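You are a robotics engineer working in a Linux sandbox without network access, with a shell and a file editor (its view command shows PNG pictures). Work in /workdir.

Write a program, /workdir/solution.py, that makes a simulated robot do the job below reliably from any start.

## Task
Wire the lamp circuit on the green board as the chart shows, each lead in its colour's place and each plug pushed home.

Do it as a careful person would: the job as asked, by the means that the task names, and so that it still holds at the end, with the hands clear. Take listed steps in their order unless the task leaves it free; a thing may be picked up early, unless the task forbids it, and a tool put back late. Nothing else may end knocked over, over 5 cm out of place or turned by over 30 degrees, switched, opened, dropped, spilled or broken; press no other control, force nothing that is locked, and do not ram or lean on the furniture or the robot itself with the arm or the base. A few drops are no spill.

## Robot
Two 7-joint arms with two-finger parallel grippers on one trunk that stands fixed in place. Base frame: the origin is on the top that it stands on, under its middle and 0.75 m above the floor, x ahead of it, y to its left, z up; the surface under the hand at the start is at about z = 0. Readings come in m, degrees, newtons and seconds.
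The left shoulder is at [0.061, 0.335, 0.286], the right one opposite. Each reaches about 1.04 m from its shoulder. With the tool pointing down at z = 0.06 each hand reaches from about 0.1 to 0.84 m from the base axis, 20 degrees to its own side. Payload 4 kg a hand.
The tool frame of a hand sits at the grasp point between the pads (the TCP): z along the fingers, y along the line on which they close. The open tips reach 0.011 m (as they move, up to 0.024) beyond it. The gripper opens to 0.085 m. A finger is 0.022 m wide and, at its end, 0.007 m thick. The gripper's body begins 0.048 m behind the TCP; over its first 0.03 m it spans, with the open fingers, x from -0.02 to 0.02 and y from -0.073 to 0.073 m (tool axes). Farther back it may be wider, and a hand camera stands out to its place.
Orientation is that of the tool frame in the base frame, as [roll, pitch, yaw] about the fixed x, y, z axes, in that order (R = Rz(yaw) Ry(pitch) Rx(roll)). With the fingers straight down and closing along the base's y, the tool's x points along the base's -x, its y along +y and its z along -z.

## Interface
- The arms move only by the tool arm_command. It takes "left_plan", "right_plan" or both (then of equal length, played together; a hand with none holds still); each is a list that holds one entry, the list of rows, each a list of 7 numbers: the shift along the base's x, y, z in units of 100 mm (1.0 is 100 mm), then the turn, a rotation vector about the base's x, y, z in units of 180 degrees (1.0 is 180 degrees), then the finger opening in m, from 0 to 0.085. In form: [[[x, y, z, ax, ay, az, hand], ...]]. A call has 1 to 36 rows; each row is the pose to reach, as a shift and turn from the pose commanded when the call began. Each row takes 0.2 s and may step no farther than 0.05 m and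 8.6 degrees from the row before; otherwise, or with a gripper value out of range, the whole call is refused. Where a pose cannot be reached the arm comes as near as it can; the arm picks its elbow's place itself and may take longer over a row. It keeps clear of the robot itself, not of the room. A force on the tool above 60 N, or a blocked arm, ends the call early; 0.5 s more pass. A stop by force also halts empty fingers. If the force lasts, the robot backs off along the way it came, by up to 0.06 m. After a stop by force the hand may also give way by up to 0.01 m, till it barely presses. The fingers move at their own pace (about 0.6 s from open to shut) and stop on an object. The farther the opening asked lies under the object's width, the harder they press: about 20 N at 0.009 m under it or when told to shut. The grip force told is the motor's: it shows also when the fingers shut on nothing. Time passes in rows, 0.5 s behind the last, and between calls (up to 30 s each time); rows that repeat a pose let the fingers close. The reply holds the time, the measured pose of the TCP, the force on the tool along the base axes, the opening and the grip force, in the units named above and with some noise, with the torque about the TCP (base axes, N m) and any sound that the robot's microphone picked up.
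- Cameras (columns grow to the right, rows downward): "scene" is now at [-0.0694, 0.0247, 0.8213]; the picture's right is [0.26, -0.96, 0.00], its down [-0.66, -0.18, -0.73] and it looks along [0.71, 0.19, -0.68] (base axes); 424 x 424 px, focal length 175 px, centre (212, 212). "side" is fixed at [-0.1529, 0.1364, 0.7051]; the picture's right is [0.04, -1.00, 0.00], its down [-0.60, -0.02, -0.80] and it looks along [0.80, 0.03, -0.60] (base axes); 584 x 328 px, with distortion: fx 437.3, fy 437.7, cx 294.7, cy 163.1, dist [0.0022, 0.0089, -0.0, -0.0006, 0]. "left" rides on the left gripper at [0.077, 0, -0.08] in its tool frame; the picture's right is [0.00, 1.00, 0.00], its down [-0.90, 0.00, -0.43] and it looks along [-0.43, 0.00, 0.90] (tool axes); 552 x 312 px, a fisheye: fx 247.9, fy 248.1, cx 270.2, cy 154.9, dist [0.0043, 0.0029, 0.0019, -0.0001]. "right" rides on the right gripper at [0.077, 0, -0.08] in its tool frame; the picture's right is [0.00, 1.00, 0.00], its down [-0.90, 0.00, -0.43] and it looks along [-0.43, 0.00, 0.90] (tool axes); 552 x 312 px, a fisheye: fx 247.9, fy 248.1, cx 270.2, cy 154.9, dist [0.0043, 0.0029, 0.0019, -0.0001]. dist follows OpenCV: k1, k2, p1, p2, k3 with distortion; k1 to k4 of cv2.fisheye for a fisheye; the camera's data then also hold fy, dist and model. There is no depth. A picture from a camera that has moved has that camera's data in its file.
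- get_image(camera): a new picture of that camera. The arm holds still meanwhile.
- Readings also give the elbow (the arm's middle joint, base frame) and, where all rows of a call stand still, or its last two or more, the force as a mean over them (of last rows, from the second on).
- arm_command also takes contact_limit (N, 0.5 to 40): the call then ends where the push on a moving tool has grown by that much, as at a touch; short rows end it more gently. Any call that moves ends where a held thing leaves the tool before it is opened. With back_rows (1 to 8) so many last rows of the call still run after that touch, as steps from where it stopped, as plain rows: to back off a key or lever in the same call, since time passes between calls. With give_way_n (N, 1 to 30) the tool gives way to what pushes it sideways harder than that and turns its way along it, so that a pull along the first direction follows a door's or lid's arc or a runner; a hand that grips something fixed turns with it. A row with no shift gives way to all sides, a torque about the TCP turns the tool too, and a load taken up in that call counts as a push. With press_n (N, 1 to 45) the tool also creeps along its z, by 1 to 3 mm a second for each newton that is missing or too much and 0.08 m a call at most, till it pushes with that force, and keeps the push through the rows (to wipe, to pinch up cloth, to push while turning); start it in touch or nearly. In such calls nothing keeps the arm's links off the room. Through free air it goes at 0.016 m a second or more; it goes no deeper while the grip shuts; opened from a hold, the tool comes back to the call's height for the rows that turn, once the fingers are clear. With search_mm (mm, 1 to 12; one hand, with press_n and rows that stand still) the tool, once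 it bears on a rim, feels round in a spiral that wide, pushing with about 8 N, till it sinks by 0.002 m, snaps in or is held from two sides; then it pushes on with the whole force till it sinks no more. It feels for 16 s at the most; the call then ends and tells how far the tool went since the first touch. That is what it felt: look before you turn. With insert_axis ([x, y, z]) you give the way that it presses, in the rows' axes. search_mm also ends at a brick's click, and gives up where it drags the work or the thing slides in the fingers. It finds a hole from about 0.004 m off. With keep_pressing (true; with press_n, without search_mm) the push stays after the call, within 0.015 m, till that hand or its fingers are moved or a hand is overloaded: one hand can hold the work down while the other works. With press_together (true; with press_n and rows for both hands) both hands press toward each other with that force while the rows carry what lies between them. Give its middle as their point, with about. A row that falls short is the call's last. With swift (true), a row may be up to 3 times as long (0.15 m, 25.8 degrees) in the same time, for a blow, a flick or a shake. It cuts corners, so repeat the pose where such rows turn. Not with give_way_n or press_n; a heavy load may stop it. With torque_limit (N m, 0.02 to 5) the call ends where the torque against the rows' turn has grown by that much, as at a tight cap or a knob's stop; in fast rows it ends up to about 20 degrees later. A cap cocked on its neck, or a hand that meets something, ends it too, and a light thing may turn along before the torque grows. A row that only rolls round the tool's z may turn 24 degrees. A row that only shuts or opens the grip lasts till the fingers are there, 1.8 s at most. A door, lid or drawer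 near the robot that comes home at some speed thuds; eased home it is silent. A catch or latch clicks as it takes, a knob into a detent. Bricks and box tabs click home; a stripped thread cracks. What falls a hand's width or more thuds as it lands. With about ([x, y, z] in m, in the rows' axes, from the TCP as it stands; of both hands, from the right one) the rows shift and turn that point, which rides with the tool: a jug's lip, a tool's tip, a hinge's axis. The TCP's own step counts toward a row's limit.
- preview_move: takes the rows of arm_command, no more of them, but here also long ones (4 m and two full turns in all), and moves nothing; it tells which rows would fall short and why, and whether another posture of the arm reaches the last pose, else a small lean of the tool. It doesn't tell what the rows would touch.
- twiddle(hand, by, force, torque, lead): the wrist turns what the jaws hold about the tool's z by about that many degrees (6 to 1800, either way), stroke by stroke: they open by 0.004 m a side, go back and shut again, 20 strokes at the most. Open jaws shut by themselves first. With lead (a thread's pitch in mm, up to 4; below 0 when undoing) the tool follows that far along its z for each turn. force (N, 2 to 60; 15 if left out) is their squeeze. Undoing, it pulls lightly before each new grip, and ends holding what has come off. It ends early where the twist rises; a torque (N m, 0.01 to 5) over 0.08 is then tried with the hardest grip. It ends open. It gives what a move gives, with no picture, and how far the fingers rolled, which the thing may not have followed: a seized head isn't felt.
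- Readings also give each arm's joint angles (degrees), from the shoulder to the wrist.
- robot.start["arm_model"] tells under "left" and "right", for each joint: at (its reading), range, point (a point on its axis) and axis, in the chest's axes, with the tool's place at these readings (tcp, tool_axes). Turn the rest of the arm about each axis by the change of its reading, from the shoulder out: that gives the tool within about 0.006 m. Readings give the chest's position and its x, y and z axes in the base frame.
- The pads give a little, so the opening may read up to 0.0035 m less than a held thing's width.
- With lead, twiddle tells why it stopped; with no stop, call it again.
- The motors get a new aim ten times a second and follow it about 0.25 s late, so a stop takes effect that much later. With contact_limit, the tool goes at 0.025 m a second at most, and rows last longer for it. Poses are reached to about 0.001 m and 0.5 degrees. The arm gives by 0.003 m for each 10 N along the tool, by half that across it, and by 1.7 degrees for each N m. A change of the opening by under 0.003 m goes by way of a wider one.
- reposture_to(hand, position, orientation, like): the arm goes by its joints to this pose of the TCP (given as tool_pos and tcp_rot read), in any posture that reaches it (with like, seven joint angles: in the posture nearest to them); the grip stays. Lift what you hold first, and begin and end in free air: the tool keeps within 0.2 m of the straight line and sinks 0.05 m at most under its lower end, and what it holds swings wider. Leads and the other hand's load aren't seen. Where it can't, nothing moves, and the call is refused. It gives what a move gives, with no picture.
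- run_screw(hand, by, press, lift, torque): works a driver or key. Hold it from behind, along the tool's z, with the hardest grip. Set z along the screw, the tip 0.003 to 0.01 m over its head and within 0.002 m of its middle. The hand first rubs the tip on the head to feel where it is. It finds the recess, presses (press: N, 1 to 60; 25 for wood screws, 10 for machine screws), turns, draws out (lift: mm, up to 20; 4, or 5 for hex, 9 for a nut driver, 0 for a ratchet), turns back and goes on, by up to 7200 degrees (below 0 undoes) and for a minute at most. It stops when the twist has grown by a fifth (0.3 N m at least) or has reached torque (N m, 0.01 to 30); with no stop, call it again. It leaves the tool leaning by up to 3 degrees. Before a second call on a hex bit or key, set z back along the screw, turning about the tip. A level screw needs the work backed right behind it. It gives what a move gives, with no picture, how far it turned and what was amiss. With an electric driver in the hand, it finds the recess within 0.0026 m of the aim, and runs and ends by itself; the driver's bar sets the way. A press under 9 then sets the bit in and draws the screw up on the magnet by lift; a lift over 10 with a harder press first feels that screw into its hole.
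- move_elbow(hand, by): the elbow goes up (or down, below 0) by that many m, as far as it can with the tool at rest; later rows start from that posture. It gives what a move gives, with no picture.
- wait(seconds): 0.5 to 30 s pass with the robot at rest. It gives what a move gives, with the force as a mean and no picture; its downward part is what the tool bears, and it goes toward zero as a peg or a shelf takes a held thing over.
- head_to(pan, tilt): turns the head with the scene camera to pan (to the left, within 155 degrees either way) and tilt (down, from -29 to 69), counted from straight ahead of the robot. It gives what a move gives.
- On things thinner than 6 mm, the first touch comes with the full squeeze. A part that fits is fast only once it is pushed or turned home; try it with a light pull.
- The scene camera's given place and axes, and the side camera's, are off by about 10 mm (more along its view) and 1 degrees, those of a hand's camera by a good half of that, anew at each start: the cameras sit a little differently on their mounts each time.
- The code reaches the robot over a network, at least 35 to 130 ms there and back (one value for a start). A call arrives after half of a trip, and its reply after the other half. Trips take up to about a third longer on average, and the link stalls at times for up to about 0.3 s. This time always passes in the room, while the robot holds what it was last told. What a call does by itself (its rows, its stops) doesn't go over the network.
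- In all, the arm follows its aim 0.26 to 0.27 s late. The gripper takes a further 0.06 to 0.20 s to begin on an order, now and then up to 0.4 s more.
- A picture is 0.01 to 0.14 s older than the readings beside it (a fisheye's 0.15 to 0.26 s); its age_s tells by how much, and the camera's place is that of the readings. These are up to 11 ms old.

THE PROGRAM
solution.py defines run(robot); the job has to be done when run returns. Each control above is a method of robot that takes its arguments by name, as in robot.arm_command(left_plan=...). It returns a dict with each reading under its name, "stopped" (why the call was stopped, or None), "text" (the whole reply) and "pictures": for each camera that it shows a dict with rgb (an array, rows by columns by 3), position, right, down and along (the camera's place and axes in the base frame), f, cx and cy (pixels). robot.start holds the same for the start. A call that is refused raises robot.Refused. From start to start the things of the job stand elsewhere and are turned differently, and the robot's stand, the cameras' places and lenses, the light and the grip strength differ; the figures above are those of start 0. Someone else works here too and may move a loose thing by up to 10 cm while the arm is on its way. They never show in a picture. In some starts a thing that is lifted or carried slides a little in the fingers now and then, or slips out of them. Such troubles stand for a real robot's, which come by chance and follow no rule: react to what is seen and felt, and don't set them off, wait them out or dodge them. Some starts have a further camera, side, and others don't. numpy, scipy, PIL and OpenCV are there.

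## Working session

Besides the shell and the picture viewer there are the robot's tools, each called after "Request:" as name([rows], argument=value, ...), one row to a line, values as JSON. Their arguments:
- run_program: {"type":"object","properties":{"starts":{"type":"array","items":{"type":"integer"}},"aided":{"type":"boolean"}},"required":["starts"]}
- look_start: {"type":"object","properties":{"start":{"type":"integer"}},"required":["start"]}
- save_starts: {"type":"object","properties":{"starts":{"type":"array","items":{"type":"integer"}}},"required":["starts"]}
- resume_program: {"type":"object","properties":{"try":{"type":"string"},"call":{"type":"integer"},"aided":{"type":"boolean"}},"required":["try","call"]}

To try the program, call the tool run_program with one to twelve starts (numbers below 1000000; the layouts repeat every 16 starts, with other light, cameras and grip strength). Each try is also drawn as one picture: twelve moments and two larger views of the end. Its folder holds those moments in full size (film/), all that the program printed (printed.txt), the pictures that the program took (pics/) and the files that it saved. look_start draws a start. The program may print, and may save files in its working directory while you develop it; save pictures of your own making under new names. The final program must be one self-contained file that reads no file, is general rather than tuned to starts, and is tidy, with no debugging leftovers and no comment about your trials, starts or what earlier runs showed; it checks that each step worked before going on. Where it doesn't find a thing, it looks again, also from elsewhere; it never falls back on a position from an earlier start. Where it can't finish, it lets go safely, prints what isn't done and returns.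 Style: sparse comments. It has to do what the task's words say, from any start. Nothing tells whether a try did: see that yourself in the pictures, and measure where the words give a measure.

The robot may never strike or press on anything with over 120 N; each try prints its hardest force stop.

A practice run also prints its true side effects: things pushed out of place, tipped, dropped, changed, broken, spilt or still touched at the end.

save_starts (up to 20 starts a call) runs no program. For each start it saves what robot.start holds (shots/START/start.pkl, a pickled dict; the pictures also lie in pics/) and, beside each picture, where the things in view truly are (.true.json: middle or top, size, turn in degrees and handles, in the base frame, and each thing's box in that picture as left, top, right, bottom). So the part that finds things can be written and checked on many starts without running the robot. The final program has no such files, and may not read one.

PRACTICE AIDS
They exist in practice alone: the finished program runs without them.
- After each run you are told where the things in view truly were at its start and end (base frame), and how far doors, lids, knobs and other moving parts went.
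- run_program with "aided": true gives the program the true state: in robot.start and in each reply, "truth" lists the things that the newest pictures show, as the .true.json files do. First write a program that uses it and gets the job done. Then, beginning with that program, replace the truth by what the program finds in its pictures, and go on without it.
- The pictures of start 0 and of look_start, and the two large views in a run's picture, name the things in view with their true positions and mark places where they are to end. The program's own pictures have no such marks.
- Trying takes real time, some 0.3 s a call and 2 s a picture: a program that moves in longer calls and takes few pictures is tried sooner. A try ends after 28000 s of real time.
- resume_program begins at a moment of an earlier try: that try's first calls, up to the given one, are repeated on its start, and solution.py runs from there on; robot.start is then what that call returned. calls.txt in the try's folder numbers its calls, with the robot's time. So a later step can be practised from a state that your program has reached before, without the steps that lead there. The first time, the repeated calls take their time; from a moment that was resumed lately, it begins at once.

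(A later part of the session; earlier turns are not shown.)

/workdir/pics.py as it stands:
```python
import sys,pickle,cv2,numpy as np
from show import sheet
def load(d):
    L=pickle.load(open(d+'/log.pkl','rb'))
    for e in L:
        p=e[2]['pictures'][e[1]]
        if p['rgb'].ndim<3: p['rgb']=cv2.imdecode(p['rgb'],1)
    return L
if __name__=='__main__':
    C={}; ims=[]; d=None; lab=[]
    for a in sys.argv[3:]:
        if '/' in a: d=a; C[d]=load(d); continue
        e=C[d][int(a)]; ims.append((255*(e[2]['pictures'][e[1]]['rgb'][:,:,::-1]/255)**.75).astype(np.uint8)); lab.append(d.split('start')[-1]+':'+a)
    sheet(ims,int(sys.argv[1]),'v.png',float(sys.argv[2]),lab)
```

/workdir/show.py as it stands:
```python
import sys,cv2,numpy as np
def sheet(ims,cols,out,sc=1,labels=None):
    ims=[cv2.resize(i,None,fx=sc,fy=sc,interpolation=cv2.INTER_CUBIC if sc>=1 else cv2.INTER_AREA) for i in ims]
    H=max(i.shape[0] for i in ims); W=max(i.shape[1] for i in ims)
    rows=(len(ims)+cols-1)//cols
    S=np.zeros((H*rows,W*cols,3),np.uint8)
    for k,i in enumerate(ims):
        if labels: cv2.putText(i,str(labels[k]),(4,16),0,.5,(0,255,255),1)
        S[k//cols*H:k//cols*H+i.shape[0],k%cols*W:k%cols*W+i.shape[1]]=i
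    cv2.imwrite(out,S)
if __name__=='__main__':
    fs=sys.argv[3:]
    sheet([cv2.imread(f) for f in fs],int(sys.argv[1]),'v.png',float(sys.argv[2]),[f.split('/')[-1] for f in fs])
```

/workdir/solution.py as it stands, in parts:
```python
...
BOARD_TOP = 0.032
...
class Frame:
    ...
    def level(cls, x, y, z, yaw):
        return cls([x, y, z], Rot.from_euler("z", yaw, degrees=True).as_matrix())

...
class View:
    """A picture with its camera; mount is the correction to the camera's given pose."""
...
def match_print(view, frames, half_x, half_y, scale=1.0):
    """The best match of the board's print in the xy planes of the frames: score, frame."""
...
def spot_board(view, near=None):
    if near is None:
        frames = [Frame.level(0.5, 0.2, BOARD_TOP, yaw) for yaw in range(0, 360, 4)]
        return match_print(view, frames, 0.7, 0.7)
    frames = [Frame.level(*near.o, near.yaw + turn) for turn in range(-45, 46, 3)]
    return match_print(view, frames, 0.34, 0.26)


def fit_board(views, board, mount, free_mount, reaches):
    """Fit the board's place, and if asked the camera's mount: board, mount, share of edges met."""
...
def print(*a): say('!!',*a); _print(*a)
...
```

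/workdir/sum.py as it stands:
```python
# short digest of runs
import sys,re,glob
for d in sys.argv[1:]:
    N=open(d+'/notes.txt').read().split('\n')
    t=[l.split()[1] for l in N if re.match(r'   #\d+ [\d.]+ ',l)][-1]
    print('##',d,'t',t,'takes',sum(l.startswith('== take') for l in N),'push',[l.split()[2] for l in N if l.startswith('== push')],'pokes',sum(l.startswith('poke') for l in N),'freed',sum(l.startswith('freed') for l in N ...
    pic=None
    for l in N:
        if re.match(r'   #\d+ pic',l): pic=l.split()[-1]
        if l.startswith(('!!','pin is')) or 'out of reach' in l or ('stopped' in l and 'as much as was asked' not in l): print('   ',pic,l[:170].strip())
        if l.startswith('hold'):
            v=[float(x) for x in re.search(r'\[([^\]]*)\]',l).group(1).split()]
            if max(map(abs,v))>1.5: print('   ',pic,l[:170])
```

Request:
run_program(starts=[20,22,23,25,26,27,28,29,30,31], aided=true)

```text
start 20: the program ran to its end; ended at 59 s after 25 calls; force stops 0; side effects: none; picture: runs/013_start20/film.png
truly, at the start (base frame, m): red lead middle [0.573, 0.163, 0.003]; red plug middle [0.415, 0.022, 0.006], turned -83.0 degrees; red plug middle [0.731, 0.305, 0.006], turned -87.0 degrees; yellow lead middle [0.53, 0.261, 0.004]; yellow plug middle [0.35, 0.148, 0.006], turned 152.0 degrees; yellow plug middle [0.711, 0.37, 0.006], turned 126.0 degrees; blue lead middle [0.531, 0.258, 0.003]; blue plug middle [0.386, 0.104, 0.006], turned -150.0 degrees; blue plug middle [0.677, 0.412, 0.006], turned -66.0 degrees; wiring chart middle [0.329, 0.585, 0.133], turned 41.0 degrees; slide switch middle [0.459, 0.406, 0.044], slid to 0.0 (shut 0.0, open 0.014); circuit board middle [0.488, 0.396, 0.033],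 turned 48.0 degrees
truly, at the end (base frame, m): red lead middle [0.573, 0.163, 0.003]; red plug middle [0.415, 0.022, 0.006], turned -83.0 degrees; red plug middle [0.731, 0.305, 0.006], turned -87.0 degrees; yellow lead middle [0.53, 0.261, 0.004]; yellow plug middle [0.35, 0.148, 0.006], turned 152.0 degrees; yellow plug middle [0.711, 0.37, 0.006], turned 126.0 degrees; blue lead middle [0.531, 0.258, 0.003]; blue plug middle [0.386, 0.104, 0.006], turned -150.0 degrees; blue plug middle [0.677, 0.412, 0.006], turned -66.0 degrees; circuit board middle [0.488, 0.396, 0.033], turned 48.0 degrees; slide switch middle [0.459, 0.406, 0.044], slid to 0.0 (shut 0.0, open 0.014); wiring chart middle [0.329, 0.585, 0.133], turned 41.0 degrees
truly, parts that move: slide switch slides from 0 (shut) to 14 (open) mm: 0 at the start, 0 to 0 on the way, 0 at the end
Stopped: the board could not be measured.
Not done: no plug is home in +, -, A, B, C, D.

start 22: the program ran to its end; ended at 388 s after 206 calls; force stops 0; side effects: none; picture: runs/013_start22/film.png
truly, at the start (base frame, m): red lead middle [0.663, 0.292, 0.003]; red plug middle [0.501, 0.155, 0.006], turned -85.0 degrees; red plug middle [0.826, 0.428, 0.006], turned -89.0 degrees; yellow lead middle [0.542, 0.215, 0.003]; yellow plug middle [0.389, 0.069, 0.006], turned -106.0 degrees; yellow plug middle [0.696, 0.362, 0.006], turned -112.0 degrees; blue lead middle [0.581, 0.294, 0.003]; blue plug middle [0.42, 0.156, 0.006], turned -134.0 degrees; blue plug middle [0.741, 0.433, 0.006], turned -72.0 degrees; slide switch middle [0.424, 0.39, 0.044], slid to 0.0 (shut 0.0, open 0.014); wiring chart middle [0.29, 0.612, 0.133], turned 56.0 degrees; circuit board middle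 [0.451, 0.377, 0.033], turned 41.0 degrees
truly, at the end (base frame, m): red lead middle [0.414, 0.361, 0.079]; red plug middle [0.357, 0.279, 0.045], turned 176.0 degrees; red plug middle [0.464, 0.309, 0.045], turned 83.0 degrees; yellow lead middle [0.503, 0.428, 0.121]; yellow plug middle [0.509, 0.348, 0.045], turned -95.0 degrees; yellow plug middle [0.543, 0.391, 0.045], turned 164.0 degrees; blue lead middle [0.468, 0.362, 0.121]; blue plug middle [0.392, 0.24, 0.045], turned -50.0 degrees; blue plug middle [0.586, 0.428, 0.045], turned 101.0 degrees; slide switch middle [0.424, 0.39, 0.044], slid to 0.0 (shut 0.0, open 0.014); circuit board middle [0.451, 0.377, 0.033], turned 41.0 degrees
truly, parts that move: slide switch slides from 0 (shut) to 14 (open) mm: 0 at the start, 0 to 0 on the way, 0 at the end
All six plugs are home.

start 23: the program ran to its end; ended at 95 s after 25 calls; force stops 0; side effects: none; picture: runs/013_start23/film.png
truly, at the start (base frame, m): red lead middle [0.704, 0.313, 0.003]; red plug middle [0.556, 0.162, 0.006], turned -79.0 degrees; red plug middle [0.852, 0.464, 0.006], turned -83.0 degrees; yellow lead middle [0.643, 0.32, 0.003]; yellow plug middle [0.494, 0.17, 0.006], turned -104.0 degrees; yellow plug middle [0.793, 0.471, 0.006], turned -110.0 degrees; blue lead middle [0.563, 0.292, 0.003]; blue plug middle [0.408, 0.147, 0.006], turned -132.0 degrees; blue plug middle [0.718, 0.436, 0.006], turned -70.0 degrees; wiring chart middle [0.253, 0.556, 0.133], turned 48.0 degrees; slide switch middle [0.509, 0.46, 0.044], slid to 0.0 (shut 0.0, open 0.014); circuit board middle [0.537, 0.448, 0.033], turned 43.0 degrees
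truly, at the end (base frame, m): red lead middle [0.704, 0.313, 0.003]; red plug middle [0.556, 0.162, 0.006], turned -79.0 degrees; red plug middle [0.852, 0.464, 0.006], turned -83.0 degrees; yellow lead middle [0.643, 0.32, 0.003]; yellow plug middle [0.494, 0.17, 0.006], turned -104.0 degrees; yellow plug middle [0.793, 0.471, 0.006], turned -110.0 degrees; blue lead middle [0.563, 0.292, 0.003]; blue plug middle [0.408, 0.147, 0.006], turned -132.0 degrees; blue plug middle [0.718, 0.436, 0.006], turned -70.0 degrees; circuit board middle [0.537, 0.448, 0.033], turned 43.0 degrees; slide switch middle [0.509, 0.46, 0.044], slid to 0.0 (shut 0.0, open 0.014)
truly, parts that move: slide switch slides from 0 (shut) to 14 (open) mm: 0 at the start, 0 to 0 on the way, 0 at the end
Stopped: the board could not be measured.
Not done: no plug is home in +, -, A, B, C, D.

start 25: the program ran to its end; ended at 92 s after 25 calls; force stops 0; side effects: none; picture: runs/013_start25/film.png
truly, at the start (base frame, m): red lead middle [0.668, 0.256, 0.003]; red plug middle [0.519, 0.105, 0.006], turned -79.0 degrees; red plug middle [0.816, 0.408, 0.006], turned -83.0 degrees; yellow lead middle [0.622, 0.288, 0.003]; yellow plug middle [0.481, 0.13, 0.006], turned -101.0 degrees; yellow plug middle [0.763, 0.446, 0.006], turned -107.0 degrees; blue lead middle [0.618, 0.376, 0.003]; blue plug middle [0.455, 0.24, 0.006], turned 21.0 degrees; blue plug middle [0.781, 0.511, 0.006], turned -73.0 degrees; slide switch middle [0.516, 0.486, 0.044], slid to 0.0 (shut 0.0, open 0.014); wiring chart middle [0.287, 0.555, 0.133], turned 42.0 degrees; circuit board middle [0.546, 0.478, 0.033], turned 51.0 degrees
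truly, at the end (base frame, m): red lead middle [0.668, 0.256, 0.003]; red plug middle [0.519, 0.105, 0.006], turned -79.0 degrees; red plug middle [0.816, 0.408, 0.006], turned -83.0 degrees; yellow lead middle [0.622, 0.288, 0.003]; yellow plug middle [0.481, 0.13, 0.006], turned -101.0 degrees; yellow plug middle [0.763, 0.446, 0.006], turned -107.0 degrees; blue lead middle [0.618, 0.376, 0.003]; blue plug middle [0.455, 0.24, 0.006], turned 21.0 degrees; blue plug middle [0.781, 0.511, 0.006], turned -73.0 degrees; circuit board middle [0.546, 0.478, 0.033], turned 51.0 degrees; slide switch middle [0.516, 0.486, 0.044], slid to 0.0 (shut 0.0, open 0.014); wiring chart middle [0.287, 0.555, 0.133], turned 42.0 degrees
truly, parts that move: slide switch slides from 0 (shut) to 14 (open) mm: 0 at the start, 0 to 0 on the way, 0 at the end
Stopped: the board could not be measured.
Not done: no plug is home in +, -, A, B, C, D.

start 26: the program ran to its end; ended at 480 s after 265 calls; force stops 0; side effects: none; picture: runs/013_start26/film.png
truly, at the start (base frame, m): red lead middle [0.668, 0.234, 0.003]; red plug middle [0.524, 0.078, 0.006], turned -78.0 degrees; red plug middle [0.812, 0.389, 0.006], turned -82.0 degrees; yellow lead middle [0.642, 0.305, 0.003]; yellow plug middle [0.502, 0.146, 0.006], turned -101.0 degrees; yellow plug middle [0.782, 0.464, 0.006], turned -107.0 degrees; blue lead middle [0.599, 0.34, 0.003]; blue plug middle [0.461, 0.179, 0.006], turned -126.0 degrees; blue plug middle [0.736, 0.502, 0.006], turned -63.0 degrees; wiring chart middle [0.257, 0.574, 0.133], turned 57.0 degrees; circuit board middle [0.511, 0.42, 0.033], turned 48.0 degrees
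truly, at the end (base frame, m): red lead middle [0.452, 0.397, 0.099]; red plug middle [0.429, 0.313, 0.045], turned -94.0 degrees; red plug middle [0.532, 0.354, 0.045], turned 85.0 degrees; yellow lead middle [0.563, 0.485, 0.107]; yellow plug middle [0.572, 0.398, 0.045], turned -91.0 degrees; yellow plug middle [0.601, 0.444, 0.045], turned 165.0 degrees; blue lead middle [0.557, 0.396, 0.087]; blue plug middle [0.467, 0.278, 0.045], turned -96.0 degrees; blue plug middle [0.639, 0.486, 0.045], turned 110.0 degrees; slide switch middle [0.483, 0.43, 0.044], slid to 0.0 (shut 0.0, open 0.014); circuit board middle [0.511, 0.42, 0.033], turned 48.0 degrees
truly, parts that move: slide switch slides from 0 (shut) to 14 (open) mm: 0 at the start, 0 to 0 on the way, 0 at the end
All six plugs are home.

start 27: the program ran to its end; ended at 410 s after 208 calls; force stops 0; side effects: none; picture: runs/013_start27/film.png
truly, at the start (base frame, m): red lead middle [0.741, 0.347, 0.003]; red plug middle [0.579, 0.212, 0.006], turned 143.0 degrees; red plug middle [0.895, 0.491, 0.006], turned -66.0 degrees; yellow lead middle [0.683, 0.291, 0.003]; yellow plug middle [0.554, 0.123, 0.006], turned -90.0 degrees; yellow plug middle [0.81, 0.46, 0.006], turned -99.0 degrees; blue lead middle [0.646, 0.391, 0.003]; blue plug middle [0.52, 0.221, 0.006], turned -122.0 degrees; blue plug middle [0.772, 0.562, 0.006], turned -59.0 degrees; wiring chart middle [0.399, 0.598, 0.133], turned 45.0 degrees; slide switch middle [0.484, 0.431, 0.044], slid to 0.0 (shut 0.0, open 0.014); circuit board middle [0.512, 0.42, 0.033], turned 46.0 degrees
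truly, at the end (base frame, m): red lead middle [0.53, 0.362, 0.073]; red plug middle [0.427, 0.315, 0.045], turned 130.0 degrees; red plug middle [0.531, 0.353, 0.045], turned -4.0 degrees; yellow lead middle [0.612, 0.406, 0.045]; yellow plug middle [0.573, 0.396, 0.045], turned -96.0 degrees; yellow plug middle [0.603, 0.44, 0.047], turned 121.0 degrees; blue lead middle [0.526, 0.416, 0.092]; blue plug middle [0.464, 0.279, 0.045], turned -50.0 degrees; blue plug middle [0.643, 0.481, 0.045], turned 106.0 degrees; circuit board middle [0.512, 0.42, 0.033], turned 46.0 degrees; wiring chart middle [0.399, 0.598, 0.133], turned 45.0 degrees
truly, parts that move: slide switch slides from 0 (shut) to 14 (open) mm: 0 at the start, 0 to 0 on the way, 0 at the end
All six plugs are home.

start 28: the program ran to its end; ended at 418 s after 225 calls; force stops 0; side effects: none; picture: runs/013_start28/film.png
truly, at the start (base frame, m): red lead middle [0.689, 0.262, 0.003]; red plug middle [0.543, 0.108, 0.006], turned -79.0 degrees; red plug middle [0.835, 0.415, 0.006], turned -82.0 degrees; yellow lead middle [0.614, 0.303, 0.003]; yellow plug middle [0.488, 0.133, 0.006], turned -96.0 degrees; yellow plug middle [0.741, 0.473, 0.006], turned -102.0 degrees; blue lead middle [0.472, 0.263, 0.003]; blue plug middle [0.317, 0.118, 0.006], turned -132.0 degrees; blue plug middle [0.627, 0.408, 0.006], turned -70.0 degrees; wiring chart middle [0.273, 0.572, 0.133], turned 53.0 degrees; slide switch middle [0.409, 0.415, 0.044], slid to 0.0 (shut 0.0, open 0.014); circuit board middle [0.437, 0.403, 0.033], turned 43.0 degrees
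truly, at the end (base frame, m): red lead middle [0.367, 0.341, 0.081]; red plug middle [0.346, 0.302, 0.045], turned -139.0 degrees; red plug middle [0.452, 0.335, 0.045], turned 86.0 degrees; yellow lead middle [0.512, 0.467, 0.103]; yellow plug middle [0.496, 0.376, 0.045], turned -94.0 degrees; yellow plug middle [0.528, 0.42, 0.045], turned 120.0 degrees; blue lead middle [0.481, 0.378, 0.086]; blue plug middle [0.382, 0.264, 0.045], turned -95.0 degrees; blue plug middle [0.569, 0.459, 0.045], turned 105.0 degrees; slide switch middle [0.409, 0.415, 0.044], slid to 0.0 (shut 0.0, open 0.014); circuit board middle [0.437, 0.403, 0.033], turned 43.0 degrees
truly, parts that move: slide switch slides from 0 (shut) to 14 (open) mm: 0 at the start, 0 to 0 on the way, 0 at the end
All six plugs are home.

start 29: the program ran to its end; ended at 403 s after 205 calls; force stops 0; side effects: none; picture: runs/013_start29/film.png
truly, at the start (base frame, m): red lead middle [0.58, 0.175, 0.003]; red plug middle [0.443, 0.013, 0.006], turned -64.0 degrees; red plug middle [0.718, 0.336, 0.006], turned -65.0 degrees; yellow lead middle [0.653, 0.2, 0.003]; yellow plug middle [0.516, 0.038, 0.006], turned -100.0 degrees; yellow plug middle [0.789, 0.362, 0.006], turned -105.0 degrees; blue lead middle [0.616, 0.249, 0.003]; blue plug middle [0.467, 0.098, 0.006], turned -130.0 degrees; blue plug middle [0.764, 0.401, 0.006], turned -67.0 degrees; wiring chart middle [0.348, 0.602, 0.133], turned 38.0 degrees; circuit board middle [0.538, 0.403, 0.033], turned 54.0 degrees
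truly, at the end (base frame, m): red lead middle [0.52, 0.356, 0.144]; red plug middle [0.469, 0.287, 0.045], turned -94.0 degrees; red plug middle [0.566, 0.339, 0.045], turned 85.0 degrees; yellow lead middle [0.594, 0.477, 0.085]; yellow plug middle [0.601, 0.388, 0.045], turned -94.0 degrees; yellow plug middle [0.625, 0.437, 0.045], turned 161.0 degrees; blue lead middle [0.587, 0.387, 0.084]; blue plug middle [0.511, 0.256, 0.045], turned -94.0 degrees; blue plug middle [0.659, 0.483, 0.045], turned 111.0 degrees; slide switch middle [0.509, 0.41, 0.044], slid to 0.0 (shut 0.0, open 0.014); circuit board middle [0.538, 0.403, 0.033], turned 54.0 degrees
truly, parts that move: slide switch slides from 0 (shut) to 14 (open) mm: 0 at the start, 0 to 0 on the way, 0 at the end
All six plugs are home.

start 30: the program ran to its end; ended at 412 s after 193 calls; force stops 0; side effects: none; picture: runs/013_start30/film.png
truly, at the start (base frame, m): red lead middle [0.636, 0.228, 0.003]; red plug middle [0.465, 0.104, 0.006], turned -89.0 degrees; red plug middle [0.808, 0.352, 0.006], turned -93.0 degrees; yellow lead middle [0.641, 0.427, 0.003]; yellow plug middle [0.503, 0.278, 0.006], turned -65.0 degrees; yellow plug middle [0.765, 0.591, 0.006], turned -71.0 degrees; blue lead middle [0.544, 0.377, 0.003]; blue plug middle [0.376, 0.248, 0.006], turned 123.0 degrees; blue plug middle [0.713, 0.504, 0.007], turned -139.0 degrees; wiring chart middle [0.297, 0.63, 0.133], turned 34.0 degrees; slide switch middle [0.485, 0.493, 0.044], slid to 0.0 (shut 0.0, open 0.014); circuit board middle [0.513, 0.481, 0.033], turned 44.0 degrees
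truly, at the end (base frame, m): red lead middle [0.449, 0.459, 0.102]; red plug middle [0.424, 0.379, 0.045], turned -94.0 degrees; red plug middle [0.53, 0.414, 0.045], turned 85.0 degrees; yellow lead middle [0.623, 0.49, 0.077]; yellow plug middle [0.573, 0.456, 0.045], turned 85.0 degrees; yellow plug middle [0.604, 0.5, 0.045], turned 85.0 degrees; blue lead middle [0.543, 0.421, 0.098]; blue plug middle [0.461, 0.341, 0.045], turned -94.0 degrees; blue plug middle [0.645, 0.539, 0.045], turned 15.0 degrees; slide switch middle [0.485, 0.493, 0.044], slid to 0.0 (shut 0.0, open 0.014); circuit board middle [0.513, 0.481, 0.033], turned 44.0 degrees
truly, parts that move: slide switch slides from 0 (shut) to 14 (open) mm: 0 at the start, 0 to 0 on the way, 0 at the end
Trying again: the blue plug has moved.
All six plugs are home.

start 31: the program ran to its end; ended at 362 s after 177 calls; force stops 0; side effects: none; picture: runs/013_start31/film.png
truly, at the start (base frame, m): red lead middle [0.576, 0.253, 0.004]; red plug middle [0.409, 0.123, 0.006], turned -116.0 degrees; red plug middle [0.742, 0.383, 0.006], turned 170.0 degrees; yellow lead middle [0.668, 0.34, 0.003]; yellow plug middle [0.525, 0.185, 0.006], turned -84.0 degrees; yellow plug middle [0.807, 0.499, 0.006], turned -109.0 degrees; blue lead middle [0.527, 0.341, 0.003]; blue plug middle [0.346, 0.231, 0.006], turned 87.0 degrees; blue plug middle [0.708, 0.451, 0.006], turned -80.0 degrees; wiring chart middle [0.384, 0.649, 0.133], turned 44.0 degrees; slide switch middle [0.46, 0.458, 0.044], slid to -0.0 (shut 0.0, open 0.014); circuit board middle [0.487, 0.444, 0.033], turned 41.0 degrees
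truly, at the end (base frame, m): red lead middle [0.426, 0.423, 0.114]; red plug middle [0.394, 0.346, 0.045], turned -93.0 degrees; red plug middle [0.501, 0.376, 0.045], turned 87.0 degrees; yellow lead middle [0.57, 0.506, 0.089]; yellow plug middle [0.546, 0.416, 0.045], turned -93.0 degrees; yellow plug middle [0.579, 0.458, 0.045], turned 121.0 degrees; blue lead middle [0.525, 0.413, 0.094]; blue plug middle [0.428, 0.307, 0.045], turned -94.0 degrees; blue plug middle [0.622, 0.496, 0.045], turned 56.0 degrees; slide switch middle [0.46, 0.457, 0.044], slid to 0.0 (shut 0.0, open 0.014); circuit board middle [0.487, 0.444, 0.033], turned 41.0 degrees
truly, parts that move: slide switch slides from 0 (shut) to 14 (open) mm: -0 at the start, -0 to -0 on the way, 0 at the end
All six plugs are home.
```

```bash
cd /workdir && python3 sum.py runs/013_*; grep -h survey runs/013_*/notes.txt | cut -c1-330; python3 pics.py 4 0.8 runs/013_start20 0 1 2 3 runs/013_start23 0 1 2 3 runs/013_start25 0 1 2 3
```

```text
## runs/013_start20 t 59.0 takes 0 push [] pokes 0 freed 0
    11 !! Stopped: the board could not be measured.
    11 !! Not done: no plug is home in +, -, A, B, C, D.
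## runs/013_start22 t 388.1 takes 6 push [] pokes 20 freed 0
    61 !! All six plugs are home.
## runs/013_start23 t 94.5 takes 0 push [] pokes 0 freed 0
    11 !! Stopped: the board could not be measured.
    11 !! Not done: no plug is home in +, -, A, B, C, D.
## runs/013_start25 t 92.3 takes 0 push [] pokes 0 freed 0
    11 !! Stopped: the board could not be measured.
    11 !! Not done: no plug is home in +, -, A, B, C, D.
## runs/013_start26 t 480.1 takes 6 push [] pokes 40 freed 0
    73 !! All six plugs are home.
## runs/013_start27 t 410.3 takes 6 push ['C'] pokes 14 freed 1
    21 pin is in True
    28 hold 0.89 0.65 [ 0.01 -0.27  1.95] [0.526  0.2934 0.1211] 89.5462 [([0.565, 0.221, 0.006], 90), ([0.526, 0.292, 0.122], 3)]
    62 !! All six plugs are home.
## runs/013_start28 t 417.5 takes 6 push ['-'] pokes 23 freed 0
    37 hold 0.93 0.48 [ 0.   -0.16  3.94] [0.3432 0.2669 0.0763] 89.8256 [([0.344, 0.267, 0.08], 1), ([0.452, 0.335, 0.045], 0)]
    38 hold 0.84 0.74 [-0.    0.05 -3.74] [0.3458 0.3014 0.0703] 89.7062 [([0.347, 0.301, 0.071], 0), ([0.452, 0.335, 0.045], 0)]
    50 pin is in True
    64 !! All six plugs are home.
## runs/013_start29 t 403.2 takes 6 push ['+'] pokes 7 freed 0
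    62 !! All six plugs are home.
## runs/013_start30 t 411.9 takes 7 push [] pokes 7 freed 2
    51 !! Trying again: the blue plug has moved.
    62 !! All six plugs are home.
## runs/013_start31 t 362.0 takes 6 push [] pokes 6 freed 1
    56 !! All six plugs are home.
survey [0.4943 0.3778 0.032 ] 45.8513 [ 0.002  -0.0117 -0.0038 -0.0177 -0.0151  0.0263] 0.3727 [(array([-1.76,  1.98,  0.  ]), np.float64(0.32)), (array([-0.58, -1.99,  0.  ]), np.float64(0.12)), (array([-0.9 , -0.92,  0.  ]), np.float64(0.16)), (array([0.03, 0.01, 0.  ]), np.float64(0.95))] 
survey [0.4941 0.3779 0.032 ] 45.8661 [ 0.0022 -0.0115 -0.0039 -0.0177 -0.016   0.0267] 0.3843 [(array([-1.05,  1.51,  0.  ]), np.float64(0.31)), (array([-1.31, -1.23,  0.  ]), np.float64(0.13)), (array([-0.26, -0.22,  0.  ]), np.float64(0.21)), (array([ 0.05, -0.01,  0.  ]), np.float64(0.95))] 
survey [0.4516 0.3761 0.032 ] 41.3126 [ 0.0032 -0.0038 -0.0028  0.0086 -0.0009  0.0041] 0.9209 [(array([ 0.08, -0.29,  0.  ]), np.float64(0.95)), (array([ 0.18, -0.01,  0.  ]), np.float64(0.9)), (array([0.07, 0.19, 0.  ]), np.float64(0.85)), (array([-0.15,  0.02,  0.  ]), np.float64(0.97))] 
survey [0.5123 0.4195 0.032 ] 47.4733 [-0.0037 -0.003  -0.003   0.0008  0.0038 -0.0024] 0.9169 [(array([ 0.03, -0.1 ,  0.  ]), np.float64(0.95)), (array([ 0.12, -0.02,  0.  ]), np.float64(0.87)), (array([0.  , 0.04, 0.  ]), np.float64(0.86)), (array([-0.06,  0.03,  0.  ]), np.float64(0.98))] 
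survey [0.5128 0.42   0.032 ] 45.6402 [0.0083 0.0016 0.0114 0.0028 0.0026 0.0048] 0.9267 [(array([-0.07, -0.1 ,  0.  ]), np.float64(0.97)), (array([0.14, 0.04, 0.  ]), np.float64(0.94)), (array([-0.04, -0.02,  0.  ]), np.float64(0.83)), (array([-0.02,  0.05,  0.  ]), np.float64(0.96))] 
survey [0.4362 0.4025 0.032 ] 43.1214 [ 0.0023 -0.0027  0.0071 -0.0048  0.0085  0.005 ] 0.9264 [(array([-0.12,  0.04,  0.  ]), np.float64(1.0)), (array([ 0.1 , -0.11,  0.  ]), np.float64(0.91)), (array([ 0.02, -0.07,  0.  ]), np.float64(0.85)), (array([0.02, 0.07, 0.  ]), np.float64(0.97))] 
survey [0.5384 0.4022 0.032 ] 54.136 [-0.0054  0.0056  0.0018  0.0047  0.014   0.0075] 0.8948 [(array([-0.14, -0.05,  0.  ]), np.float64(0.94)), (array([0.13, 0.03, 0.  ]), np.float64(0.91)), (array([-0.05, -0.1 ,  0.  ]), np.float64(0.8)), (array([0.03, 0.1 , 0.  ]), np.float64(0.94))] 
survey [0.5124 0.4811 0.032 ] 44.0178 [ 0.0021 -0.0004 -0.0058 -0.0067 -0.0131  0.0039] 0.9165 [(array([-0.18,  0.12,  0.  ]), np.float64(0.94)), (array([ 0.05, -0.06,  0.  ]), np.float64(0.92)), (array([-0.03, -0.11,  0.  ]), np.float64(0.84)), (array([0.09, 0.05, 0.  ]), np.float64(0.98))] 
survey [0.4871 0.4447 0.032 ] 41.0182 [ 0.0008 -0.0009 -0.0035 -0.0043  0.0042  0.0004] 0.9153 [(array([-0.2 , -0.11,  0.  ]), np.float64(0.97)), (array([ 0.26, -0.15,  0.  ]), np.float64(0.91)), (array([ 0.08, -0.  ,  0.  ]), np.float64(0.83)), (array([-0.1 ,  0.14,  0.  ]), np.float64(0.97))] 
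```

View /workdir/v.png

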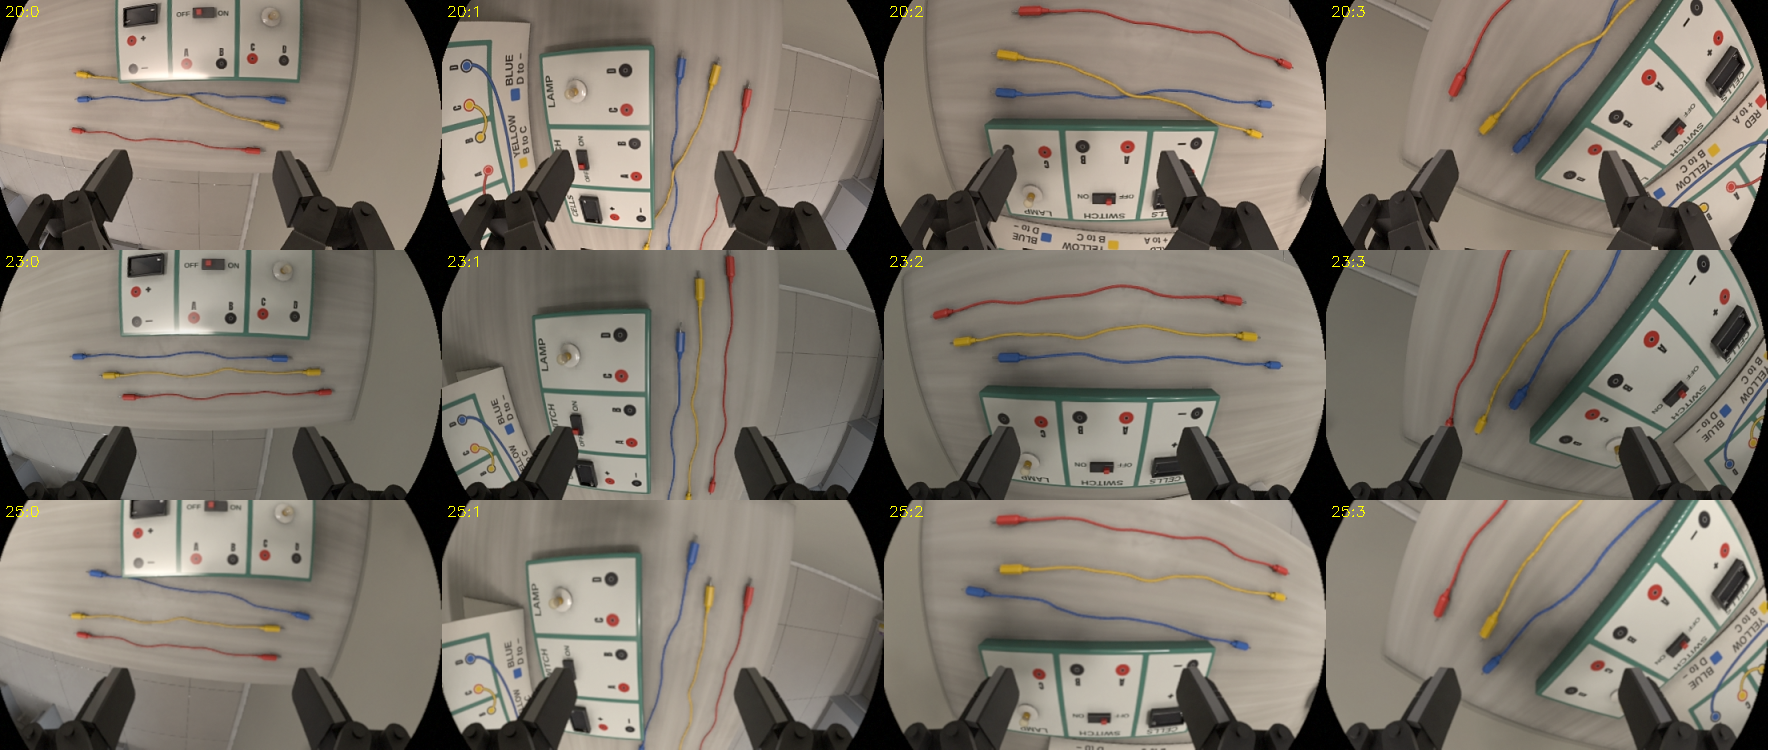

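```bash
cd /workdir && cat > sv.py <<'E'
import sys,time
from solution import *
from pics import load
from builtins import print
for d in sys.argv[1:]:
    L=load(d); T=[t for t in L[0][2]['truth'] if 'board' in t['name']][0]
    print(d,T['centre'],T['yaw'])
    b=Frame(*L[0][3]['board']); print(' first',b.o,b.yaw)
    for e in L[:8]:
        if e[1]!='left': continue
        v=View(e[2]['pictures'][e[1]]); sc,g=spot_board(v,b); print('  ',round(sc,2),g.o,round(g.yaw,1),v.f,v.centre,v.k)
E
python3 sv.py runs/013_start20 runs/013_start23 runs/013_start25 | cut -c1-150; grep -h -e '^poke' -e '^== take' -e '^aim' runs/013_start26/notes.txt | cut -c1-150 | head -48
```

```text
runs/013_start20 [0.488, 0.396, 0.033] 48.0
 first [0.4922 0.4035 0.032 ] 48.00000000000001
   0.54 [0.4727 0.3968 0.032 ] 48.0 [247.9 248.1] [270.2 154.9] [ 0.0043  0.0029  0.0019 -0.0001]
   0.75 [0.489 0.409 0.032] 48.0 [247.9 248.1] [270.2 154.9] [ 0.0043  0.0029  0.0019 -0.0001]
   0.6 [0.5012 0.3927 0.032 ] 48.0 [247.9 248.1] [270.2 154.9] [ 0.0043  0.0029  0.0019 -0.0001]
   0.52 [0.495  0.3809 0.032 ] 45.0 [247.9 248.1] [270.2 154.9] [ 0.0043  0.0029  0.0019 -0.0001]
   0.53 [0.4932 0.3837 0.032 ] 48.0 [247.9 248.1] [270.2 154.9] [ 0.0043  0.0029  0.0019 -0.0001]
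   0.53 [0.5012 0.3927 0.032 ] 48.0 [247.9 248.1] [270.2 154.9] [ 0.0043  0.0029  0.0019 -0.0001]
   0.71 [0.489 0.409 0.032] 48.0 [247.9 248.1] [270.2 154.9] [ 0.0043  0.0029  0.0019 -0.0001]
   0.53 [0.4727 0.3968 0.032 ] 48.0 [247.9 248.1] [270.2 154.9] [ 0.0043  0.0029  0.0019 -0.0001]
runs/013_start23 [0.537, 0.448, 0.033] 43.0
 first [0.5382 0.4454 0.032 ] 43.99999999999999
   0.28 [0.4561 0.3661 0.032 ] 41.0 [247.9 248.1] [270.2 154.9] [ 0.0043  0.0029  0.0019 -0.0001]
   0.24 [0.4444 0.3613 0.032 ] 41.0 [247.9 248.1] [270.2 154.9] [ 0.0043  0.0029  0.0019 -0.0001]
   0.28 [0.6079 0.5489 0.032 ] 44.0 [247.9 248.1] [270.2 154.9] [ 0.0043  0.0029  0.0019 -0.0001]
   0.27 [0.6052 0.5518 0.032 ] 44.0 [247.9 248.1] [270.2 154.9] [ 0.0043  0.0029  0.0019 -0.0001]
   0.27 [0.6052 0.5518 0.032 ] 44.0 [247.9 248.1] [270.2 154.9] [ 0.0043  0.0029  0.0019 -0.0001]
   0.28 [0.6079 0.5489 0.032 ] 44.0 [247.9 248.1] [270.2 154.9] [ 0.0043  0.0029  0.0019 -0.0001]
   0.25 [0.4444 0.3613 0.032 ] 41.0 [247.9 248.1] [270.2 154.9] [ 0.0043  0.0029  0.0019 -0.0001]
   0.28 [0.4576 0.3648 0.032 ] 44.0 [247.9 248.1] [270.2 154.9] [ 0.0043  0.0029  0.0019 -0.0001]
runs/013_start25 [0.546, 0.478, 0.033] 51.0
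 first [0.5529 0.4658 0.032 ] 52.0
   0.28 [0.4716 0.3846 0.032 ] 52.0 [247.9 248.1] [270.2 154.9] [ 0.0043  0.0029  0.0019 -0.0001]
   0.25 [0.538  0.4761 0.032 ] 49.0 [247.9 248.1] [270.2 154.9] [ 0.0043  0.0029  0.0019 -0.0001]
   0.26 [0.6036 0.586  0.032 ] 52.0 [247.9 248.1] [270.2 154.9] [ 0.0043  0.0029  0.0019 -0.0001]
   0.24 [0.4723 0.379  0.032 ] 52.0 [247.9 248.1] [270.2 154.9] [ 0.0043  0.0029  0.0019 -0.0001]
   0.24 [0.4723 0.379  0.032 ] 52.0 [247.9 248.1] [270.2 154.9] [ 0.0043  0.0029  0.0019 -0.0001]
   0.25 [0.6036 0.586  0.032 ] 52.0 [247.9 248.1] [270.2 154.9] [ 0.0043  0.0029  0.0019 -0.0001]
   0.25 [0.538  0.4761 0.032 ] 49.0 [247.9 248.1] [270.2 154.9] [ 0.0043  0.0029  0.0019 -0.0001]
   0.27 [0.4716 0.3846 0.032 ] 52.0 [247.9 248.1] [270.2 154.9] [ 0.0043  0.0029  0.0019 -0.0001]
== take yellow [-0.213 -0.177 -0.026] to B 
aim 1.02 -0.32 
aim 0.13 -0.36 
aim 0.09 -0.51 
poke (0, 0) [-0.18  0.85 -1.26] [-0.4  1.6 -0.3] [([0.573, 0.398, 0.067], 1), ([0.798, 0.47, 0.006], 90)]
poke (0, 0) [ 0.29 -0.02 -0.56] [-0.1  1.3  1.7] [([0.573, 0.398, 0.067], 1), ([0.798, 0.47, 0.006], 90)]
poke (1, 0) [ 0.3  -1.65 -0.38] [0.4 0.2 1.2] [([0.573, 0.397, 0.062], 0), ([0.799, 0.47, 0.006], 90)]
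poke (1, 0) [ 0.3  -1.65 -0.48] [ 0.1 -0.1  1.4] [([0.573, 0.397, 0.062], 0), ([0.799, 0.47, 0.006], 90)]
poke (-1, 0) [-0.7   1.86 -1.01] [ 0.4 -0.4  0.8] [([0.573, 0.395, 0.063], 0), ([0.799, 0.47, 0.006], 90)]
poke (-1, 0) [ 0.05  0.98 -3.64] [-1.7  -2.66  2.67] [([0.573, 0.395, 0.063], 0), ([0.799, 0.47, 0.006], 90)]
== take yellow [ 0.247 -0.207 -0.026] to C 
aim 0.79 -0.56 
aim -0.08 -0.9 
aim 0.25 -1.62 
poke (0, 0) [0.23 0.18 0.2 ] [-0.7 -0.2  0. ] [([0.572, 0.398, 0.045], 0), ([0.603, 0.442, 0.067], 3)]
poke (0, 0) [0.19 0.25 0.23] [-0.2 -0.3  1.3] [([0.572, 0.398, 0.045], 0), ([0.603, 0.442, 0.067], 3)]
poke (1, 0) [ 1.27 -1.69  0.08] [-0.1 -0.8  1.3] [([0.572, 0.398, 0.045], 0), ([0.602, 0.443, 0.063], 3)]
poke (1, 0) [ 0.57 -1.59  0.28] [ 0.1 -0.2 -0.2] [([0.572, 0.398, 0.045], 0), ([0.602, 0.443, 0.063], 3)]
poke (-1, 0) [-0.69  2.43 -0.67] [-0.1 -0.5  0.9] [([0.572, 0.398, 0.045], 0), ([0.603, 0.44, 0.063], 3)]
poke (-1, 0) [-0.77  2.42 -0.9 ] [-0.4 -0.2  0.7] [([0.572, 0.398, 0.045], 0), ([0.603, 0.44, 0.063], 3)]
poke (2, 0) [ 2.1  -3.61  0.15] [ 0.   0.3 -0.2] [([0.572, 0.398, 0.045], 0), ([0.601, 0.445, 0.061], 3)]
poke (2, 0) [ 2.1  -3.71  0.05] [0.7 0.1 1.1] [([0.572, 0.398, 0.045], 0), ([0.601, 0.445, 0.061], 3)]
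poke (-2, 0) [-1.94  3.03 -3.61] [-1.12 -1.43  2.34] [([0.572, 0.398, 0.045], 0), ([0.604, 0.439, 0.062], 3)]
== take red [ 0.183 -0.243 -0.026] to A 
aim 1.6 -0.31 
aim 0.1 -0.24 
aim 0.17 -0.73 
poke (0, 0) [-0.19 -0.47 -4.31] [-0.95 -0.41  0.38] [([0.504, 0.059, 0.006], 90), ([0.533, 0.353, 0.067], 1)]
== take red [-0.273 -0.24  -0.026] to + 
aim 0.64 0.05 
aim 0.04 -0.23 
aim 0.09 -0.19 
poke (0, 0) [-0.39  1.57 -1.3 ] [ 0.5 -0.3  0.1] [([0.429, 0.312, 0.066], 4), ([0.532, 0.354, 0.045], 1)]
poke (0, 0) [-0.26  0.99 -0.97] [-0.7  0.5 -0.2] [([0.429, 0.312, 0.066], 4), ([0.532, 0.354, 0.045], 1)]
poke (1, 0) [-0.69 -2.01  0.07] [-0.3  0.   0.8] [([0.429, 0.313, 0.061], 3), ([0.532, 0.354, 0.045], 0)]
poke (1, 0) [-0.61 -2.11  0.07] [0.1 0.1 1.5] [([0.429, 0.313, 0.061], 3), ([0.532, 0.354, 0.045], 0)]
poke (-1, 0) [-0.24  2.36 -3.79] [-0.73  0.15  2.53] [([0.429, 0.31, 0.063], 3), ([0.532, 0.354, 0.045], 0)]
== take blue [-0.215 -0.125 -0.026] to - 
aim 0.8 -0.09 
aim -0.11 -0.6 
aim 0.19 -0.73 
poke (0, 0) [ 0.02  0.29 -0.03] [-0.9 -0.5  0.5] [([0.468, 0.277, 0.067], 1), ([0.715, 0.476, 0.006], 90)]
poke (0, 0) [ 0.2  -0.12  0.17] [-1.3  0.5  0.6] [([0.468, 0.277, 0.067], 1), ([0.715, 0.476, 0.006], 90)]
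poke (1, 0) [-0.66 -2.09  1.39] [0.2 0.8 1.6] [([0.469, 0.277, 0.062], 0), ([0.725, 0.481, 0.006], 90)]
poke (1, 0) [-0.66 -2.09  1.29] [-0.6  0.2  1.3] [([0.469, 0.277, 0.062], 0), ([0.725, 0.481, 0.006], 90)]
poke (-1, 0) [0.7  2.32 1.2 ] [-0.3  0.   1. ] [([0.468, 0.275, 0.062], 0), ([0.725, 0.481, 0.006], 90)]
poke (-1, 0) [-1.05  1.35 -0.03] [-0.5 -1.2  0.3] [([0.468, 0.275, 0.062], 0), ([0.725, 0.481, 0.006], 90)]
poke (2, 0) [ 0.04 -3.09  1.07] [0.  0.6 1.8] [([0.47, 0.279, 0.061], 0), ([0.725, 0.482, 0.006], 90)]
```

```bash
cd /workdir && cat > sv.py <<'E'
import sys,time
from solution import *
from pics import load
from builtins import print
for d in sys.argv[1:]:
    L=load(d); T=[t for t in L[0][2]['truth'] if 'board' in t['name']][0]
    print(d,T['centre'],T['yaw'])
    b=Frame.level(*T['centre'][:2],BOARD_TOP,T['yaw'])
    V=[View(e[2]['pictures'][e[1]]) for e in L if e[1]=='left'][:4]
    for v in V:
        print('  ',[ (dz,round(sc,2),((g.o-b.o)[:2]*1e3).round().tolist()) for dz in (-.03,-.02,-.01,0,.01,.02,.03) for sc,g in [match_print(v,[Frame.level(*b.o[:2],BOARD_TOP+dz,b.yaw+t) for t in (-3,0,3)],.25,.2)] if sc>.35])
    for z in (-.02,0,.02):
        bb,m,met=fit_board(V,b,np.array([0,0,z,0,0,0]),True,(12,8,5,3,2,2)); print(z,bb.o,round(bb.yaw,1),m,met)
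E
python3 sv.py runs/013_start20 runs/013_start23 runs/013_start25 | cut -c1-190
```

```text
runs/013_start20 [0.488, 0.396, 0.033] 48.0
   [(-0.01, 0.38, [-15.0, -2.0]), (0, 0.5, [-16.0, 3.0]), (0.01, 0.51, [-16.0, 3.0]), (0.02, 0.37, [-13.0, 1.0])]
   [(-0.01, 0.55, [-5.0, 10.0]), (0, 0.72, [1.0, 16.0]), (0.01, 0.66, [6.0, 16.0]), (0.02, 0.4, [9.0, 19.0])]
   [(-0.01, 0.4, [10.0, 2.0]), (0, 0.6, [16.0, -3.0]), (0.01, 0.51, [19.0, -6.0])]
   [(0, 0.54, [5.0, -15.0]), (0.01, 0.42, [11.0, -21.0])]
-0.02 [0.4872 0.3959 0.032 ] 47.5 [ 0.0105  0.0062  0.0061 -0.0145 -0.0062  0.0002] 0.930327868852459
0 [0.4872 0.3959 0.032 ] 47.5 [ 0.0105  0.0062  0.0061 -0.0145 -0.0062  0.0002] 0.930327868852459
0.02 [0.4872 0.3959 0.032 ] 47.5 [ 0.0105  0.0062  0.0061 -0.0145 -0.0062  0.0002] 0.930327868852459
runs/013_start23 [0.537, 0.448, 0.033] 43.0
   [(0.01, 0.43, [-1.0, 1.0]), (0.02, 0.55, [-1.0, 1.0]), (0.03, 0.51, [-1.0, 1.0])]
   [(0.01, 0.46, [-4.0, -1.0]), (0.02, 0.71, [-1.0, 1.0]), (0.03, 0.66, [7.0, 4.0])]
   [(0.02, 0.58, [4.0, -4.0]), (0.03, 0.51, [10.0, -10.0])]
   [(0.02, 0.59, [-2.0, -10.0]), (0.03, 0.39, [6.0, -19.0])]
-0.02 [0.537  0.4476 0.032 ] 43.1 [ 0.0018 -0.0035  0.0213  0.0028 -0.0027 -0.0029] 0.9169381107491856
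0 [0.537  0.4476 0.032 ] 43.1 [ 0.0018 -0.0035  0.0213  0.0028 -0.0027 -0.0029] 0.9169381107491856
0.02 [0.537  0.4476 0.032 ] 43.1 [ 0.0018 -0.0035  0.0213  0.0028 -0.0027 -0.0029] 0.9169381107491856
runs/013_start25 [0.546, 0.478, 0.033] 51.0
   [(0.01, 0.37, [-7.0, 1.0]), (0.02, 0.44, [-7.0, 1.0]), (0.03, 0.39, [-7.0, 1.0])]
   [(0.01, 0.46, [-5.0, 4.0]), (0.02, 0.69, [1.0, 4.0]), (0.03, 0.62, [9.0, 8.0])]
   [(0.01, 0.37, [2.0, -1.0]), (0.02, 0.52, [8.0, -6.0]), (0.03, 0.49, [17.0, -8.0])]
   [(0.01, 0.41, [-3.0, -7.0]), (0.02, 0.52, [6.0, -15.0])]
-0.02 [0.5455 0.477  0.032 ] 51.0 [0.0019 0.0008 0.0208 0.0018 0.0042 0.0022] 0.8908941755537325
0 [0.5455 0.477  0.032 ] 51.0 [0.0019 0.0008 0.0208 0.0018 0.0042 0.0022] 0.8908941755537325
0.02 [0.5455 0.477  0.032 ] 51.0 [0.0019 0.0008 0.0208 0.0018 0.0042 0.0022] 0.8908941755537325
```

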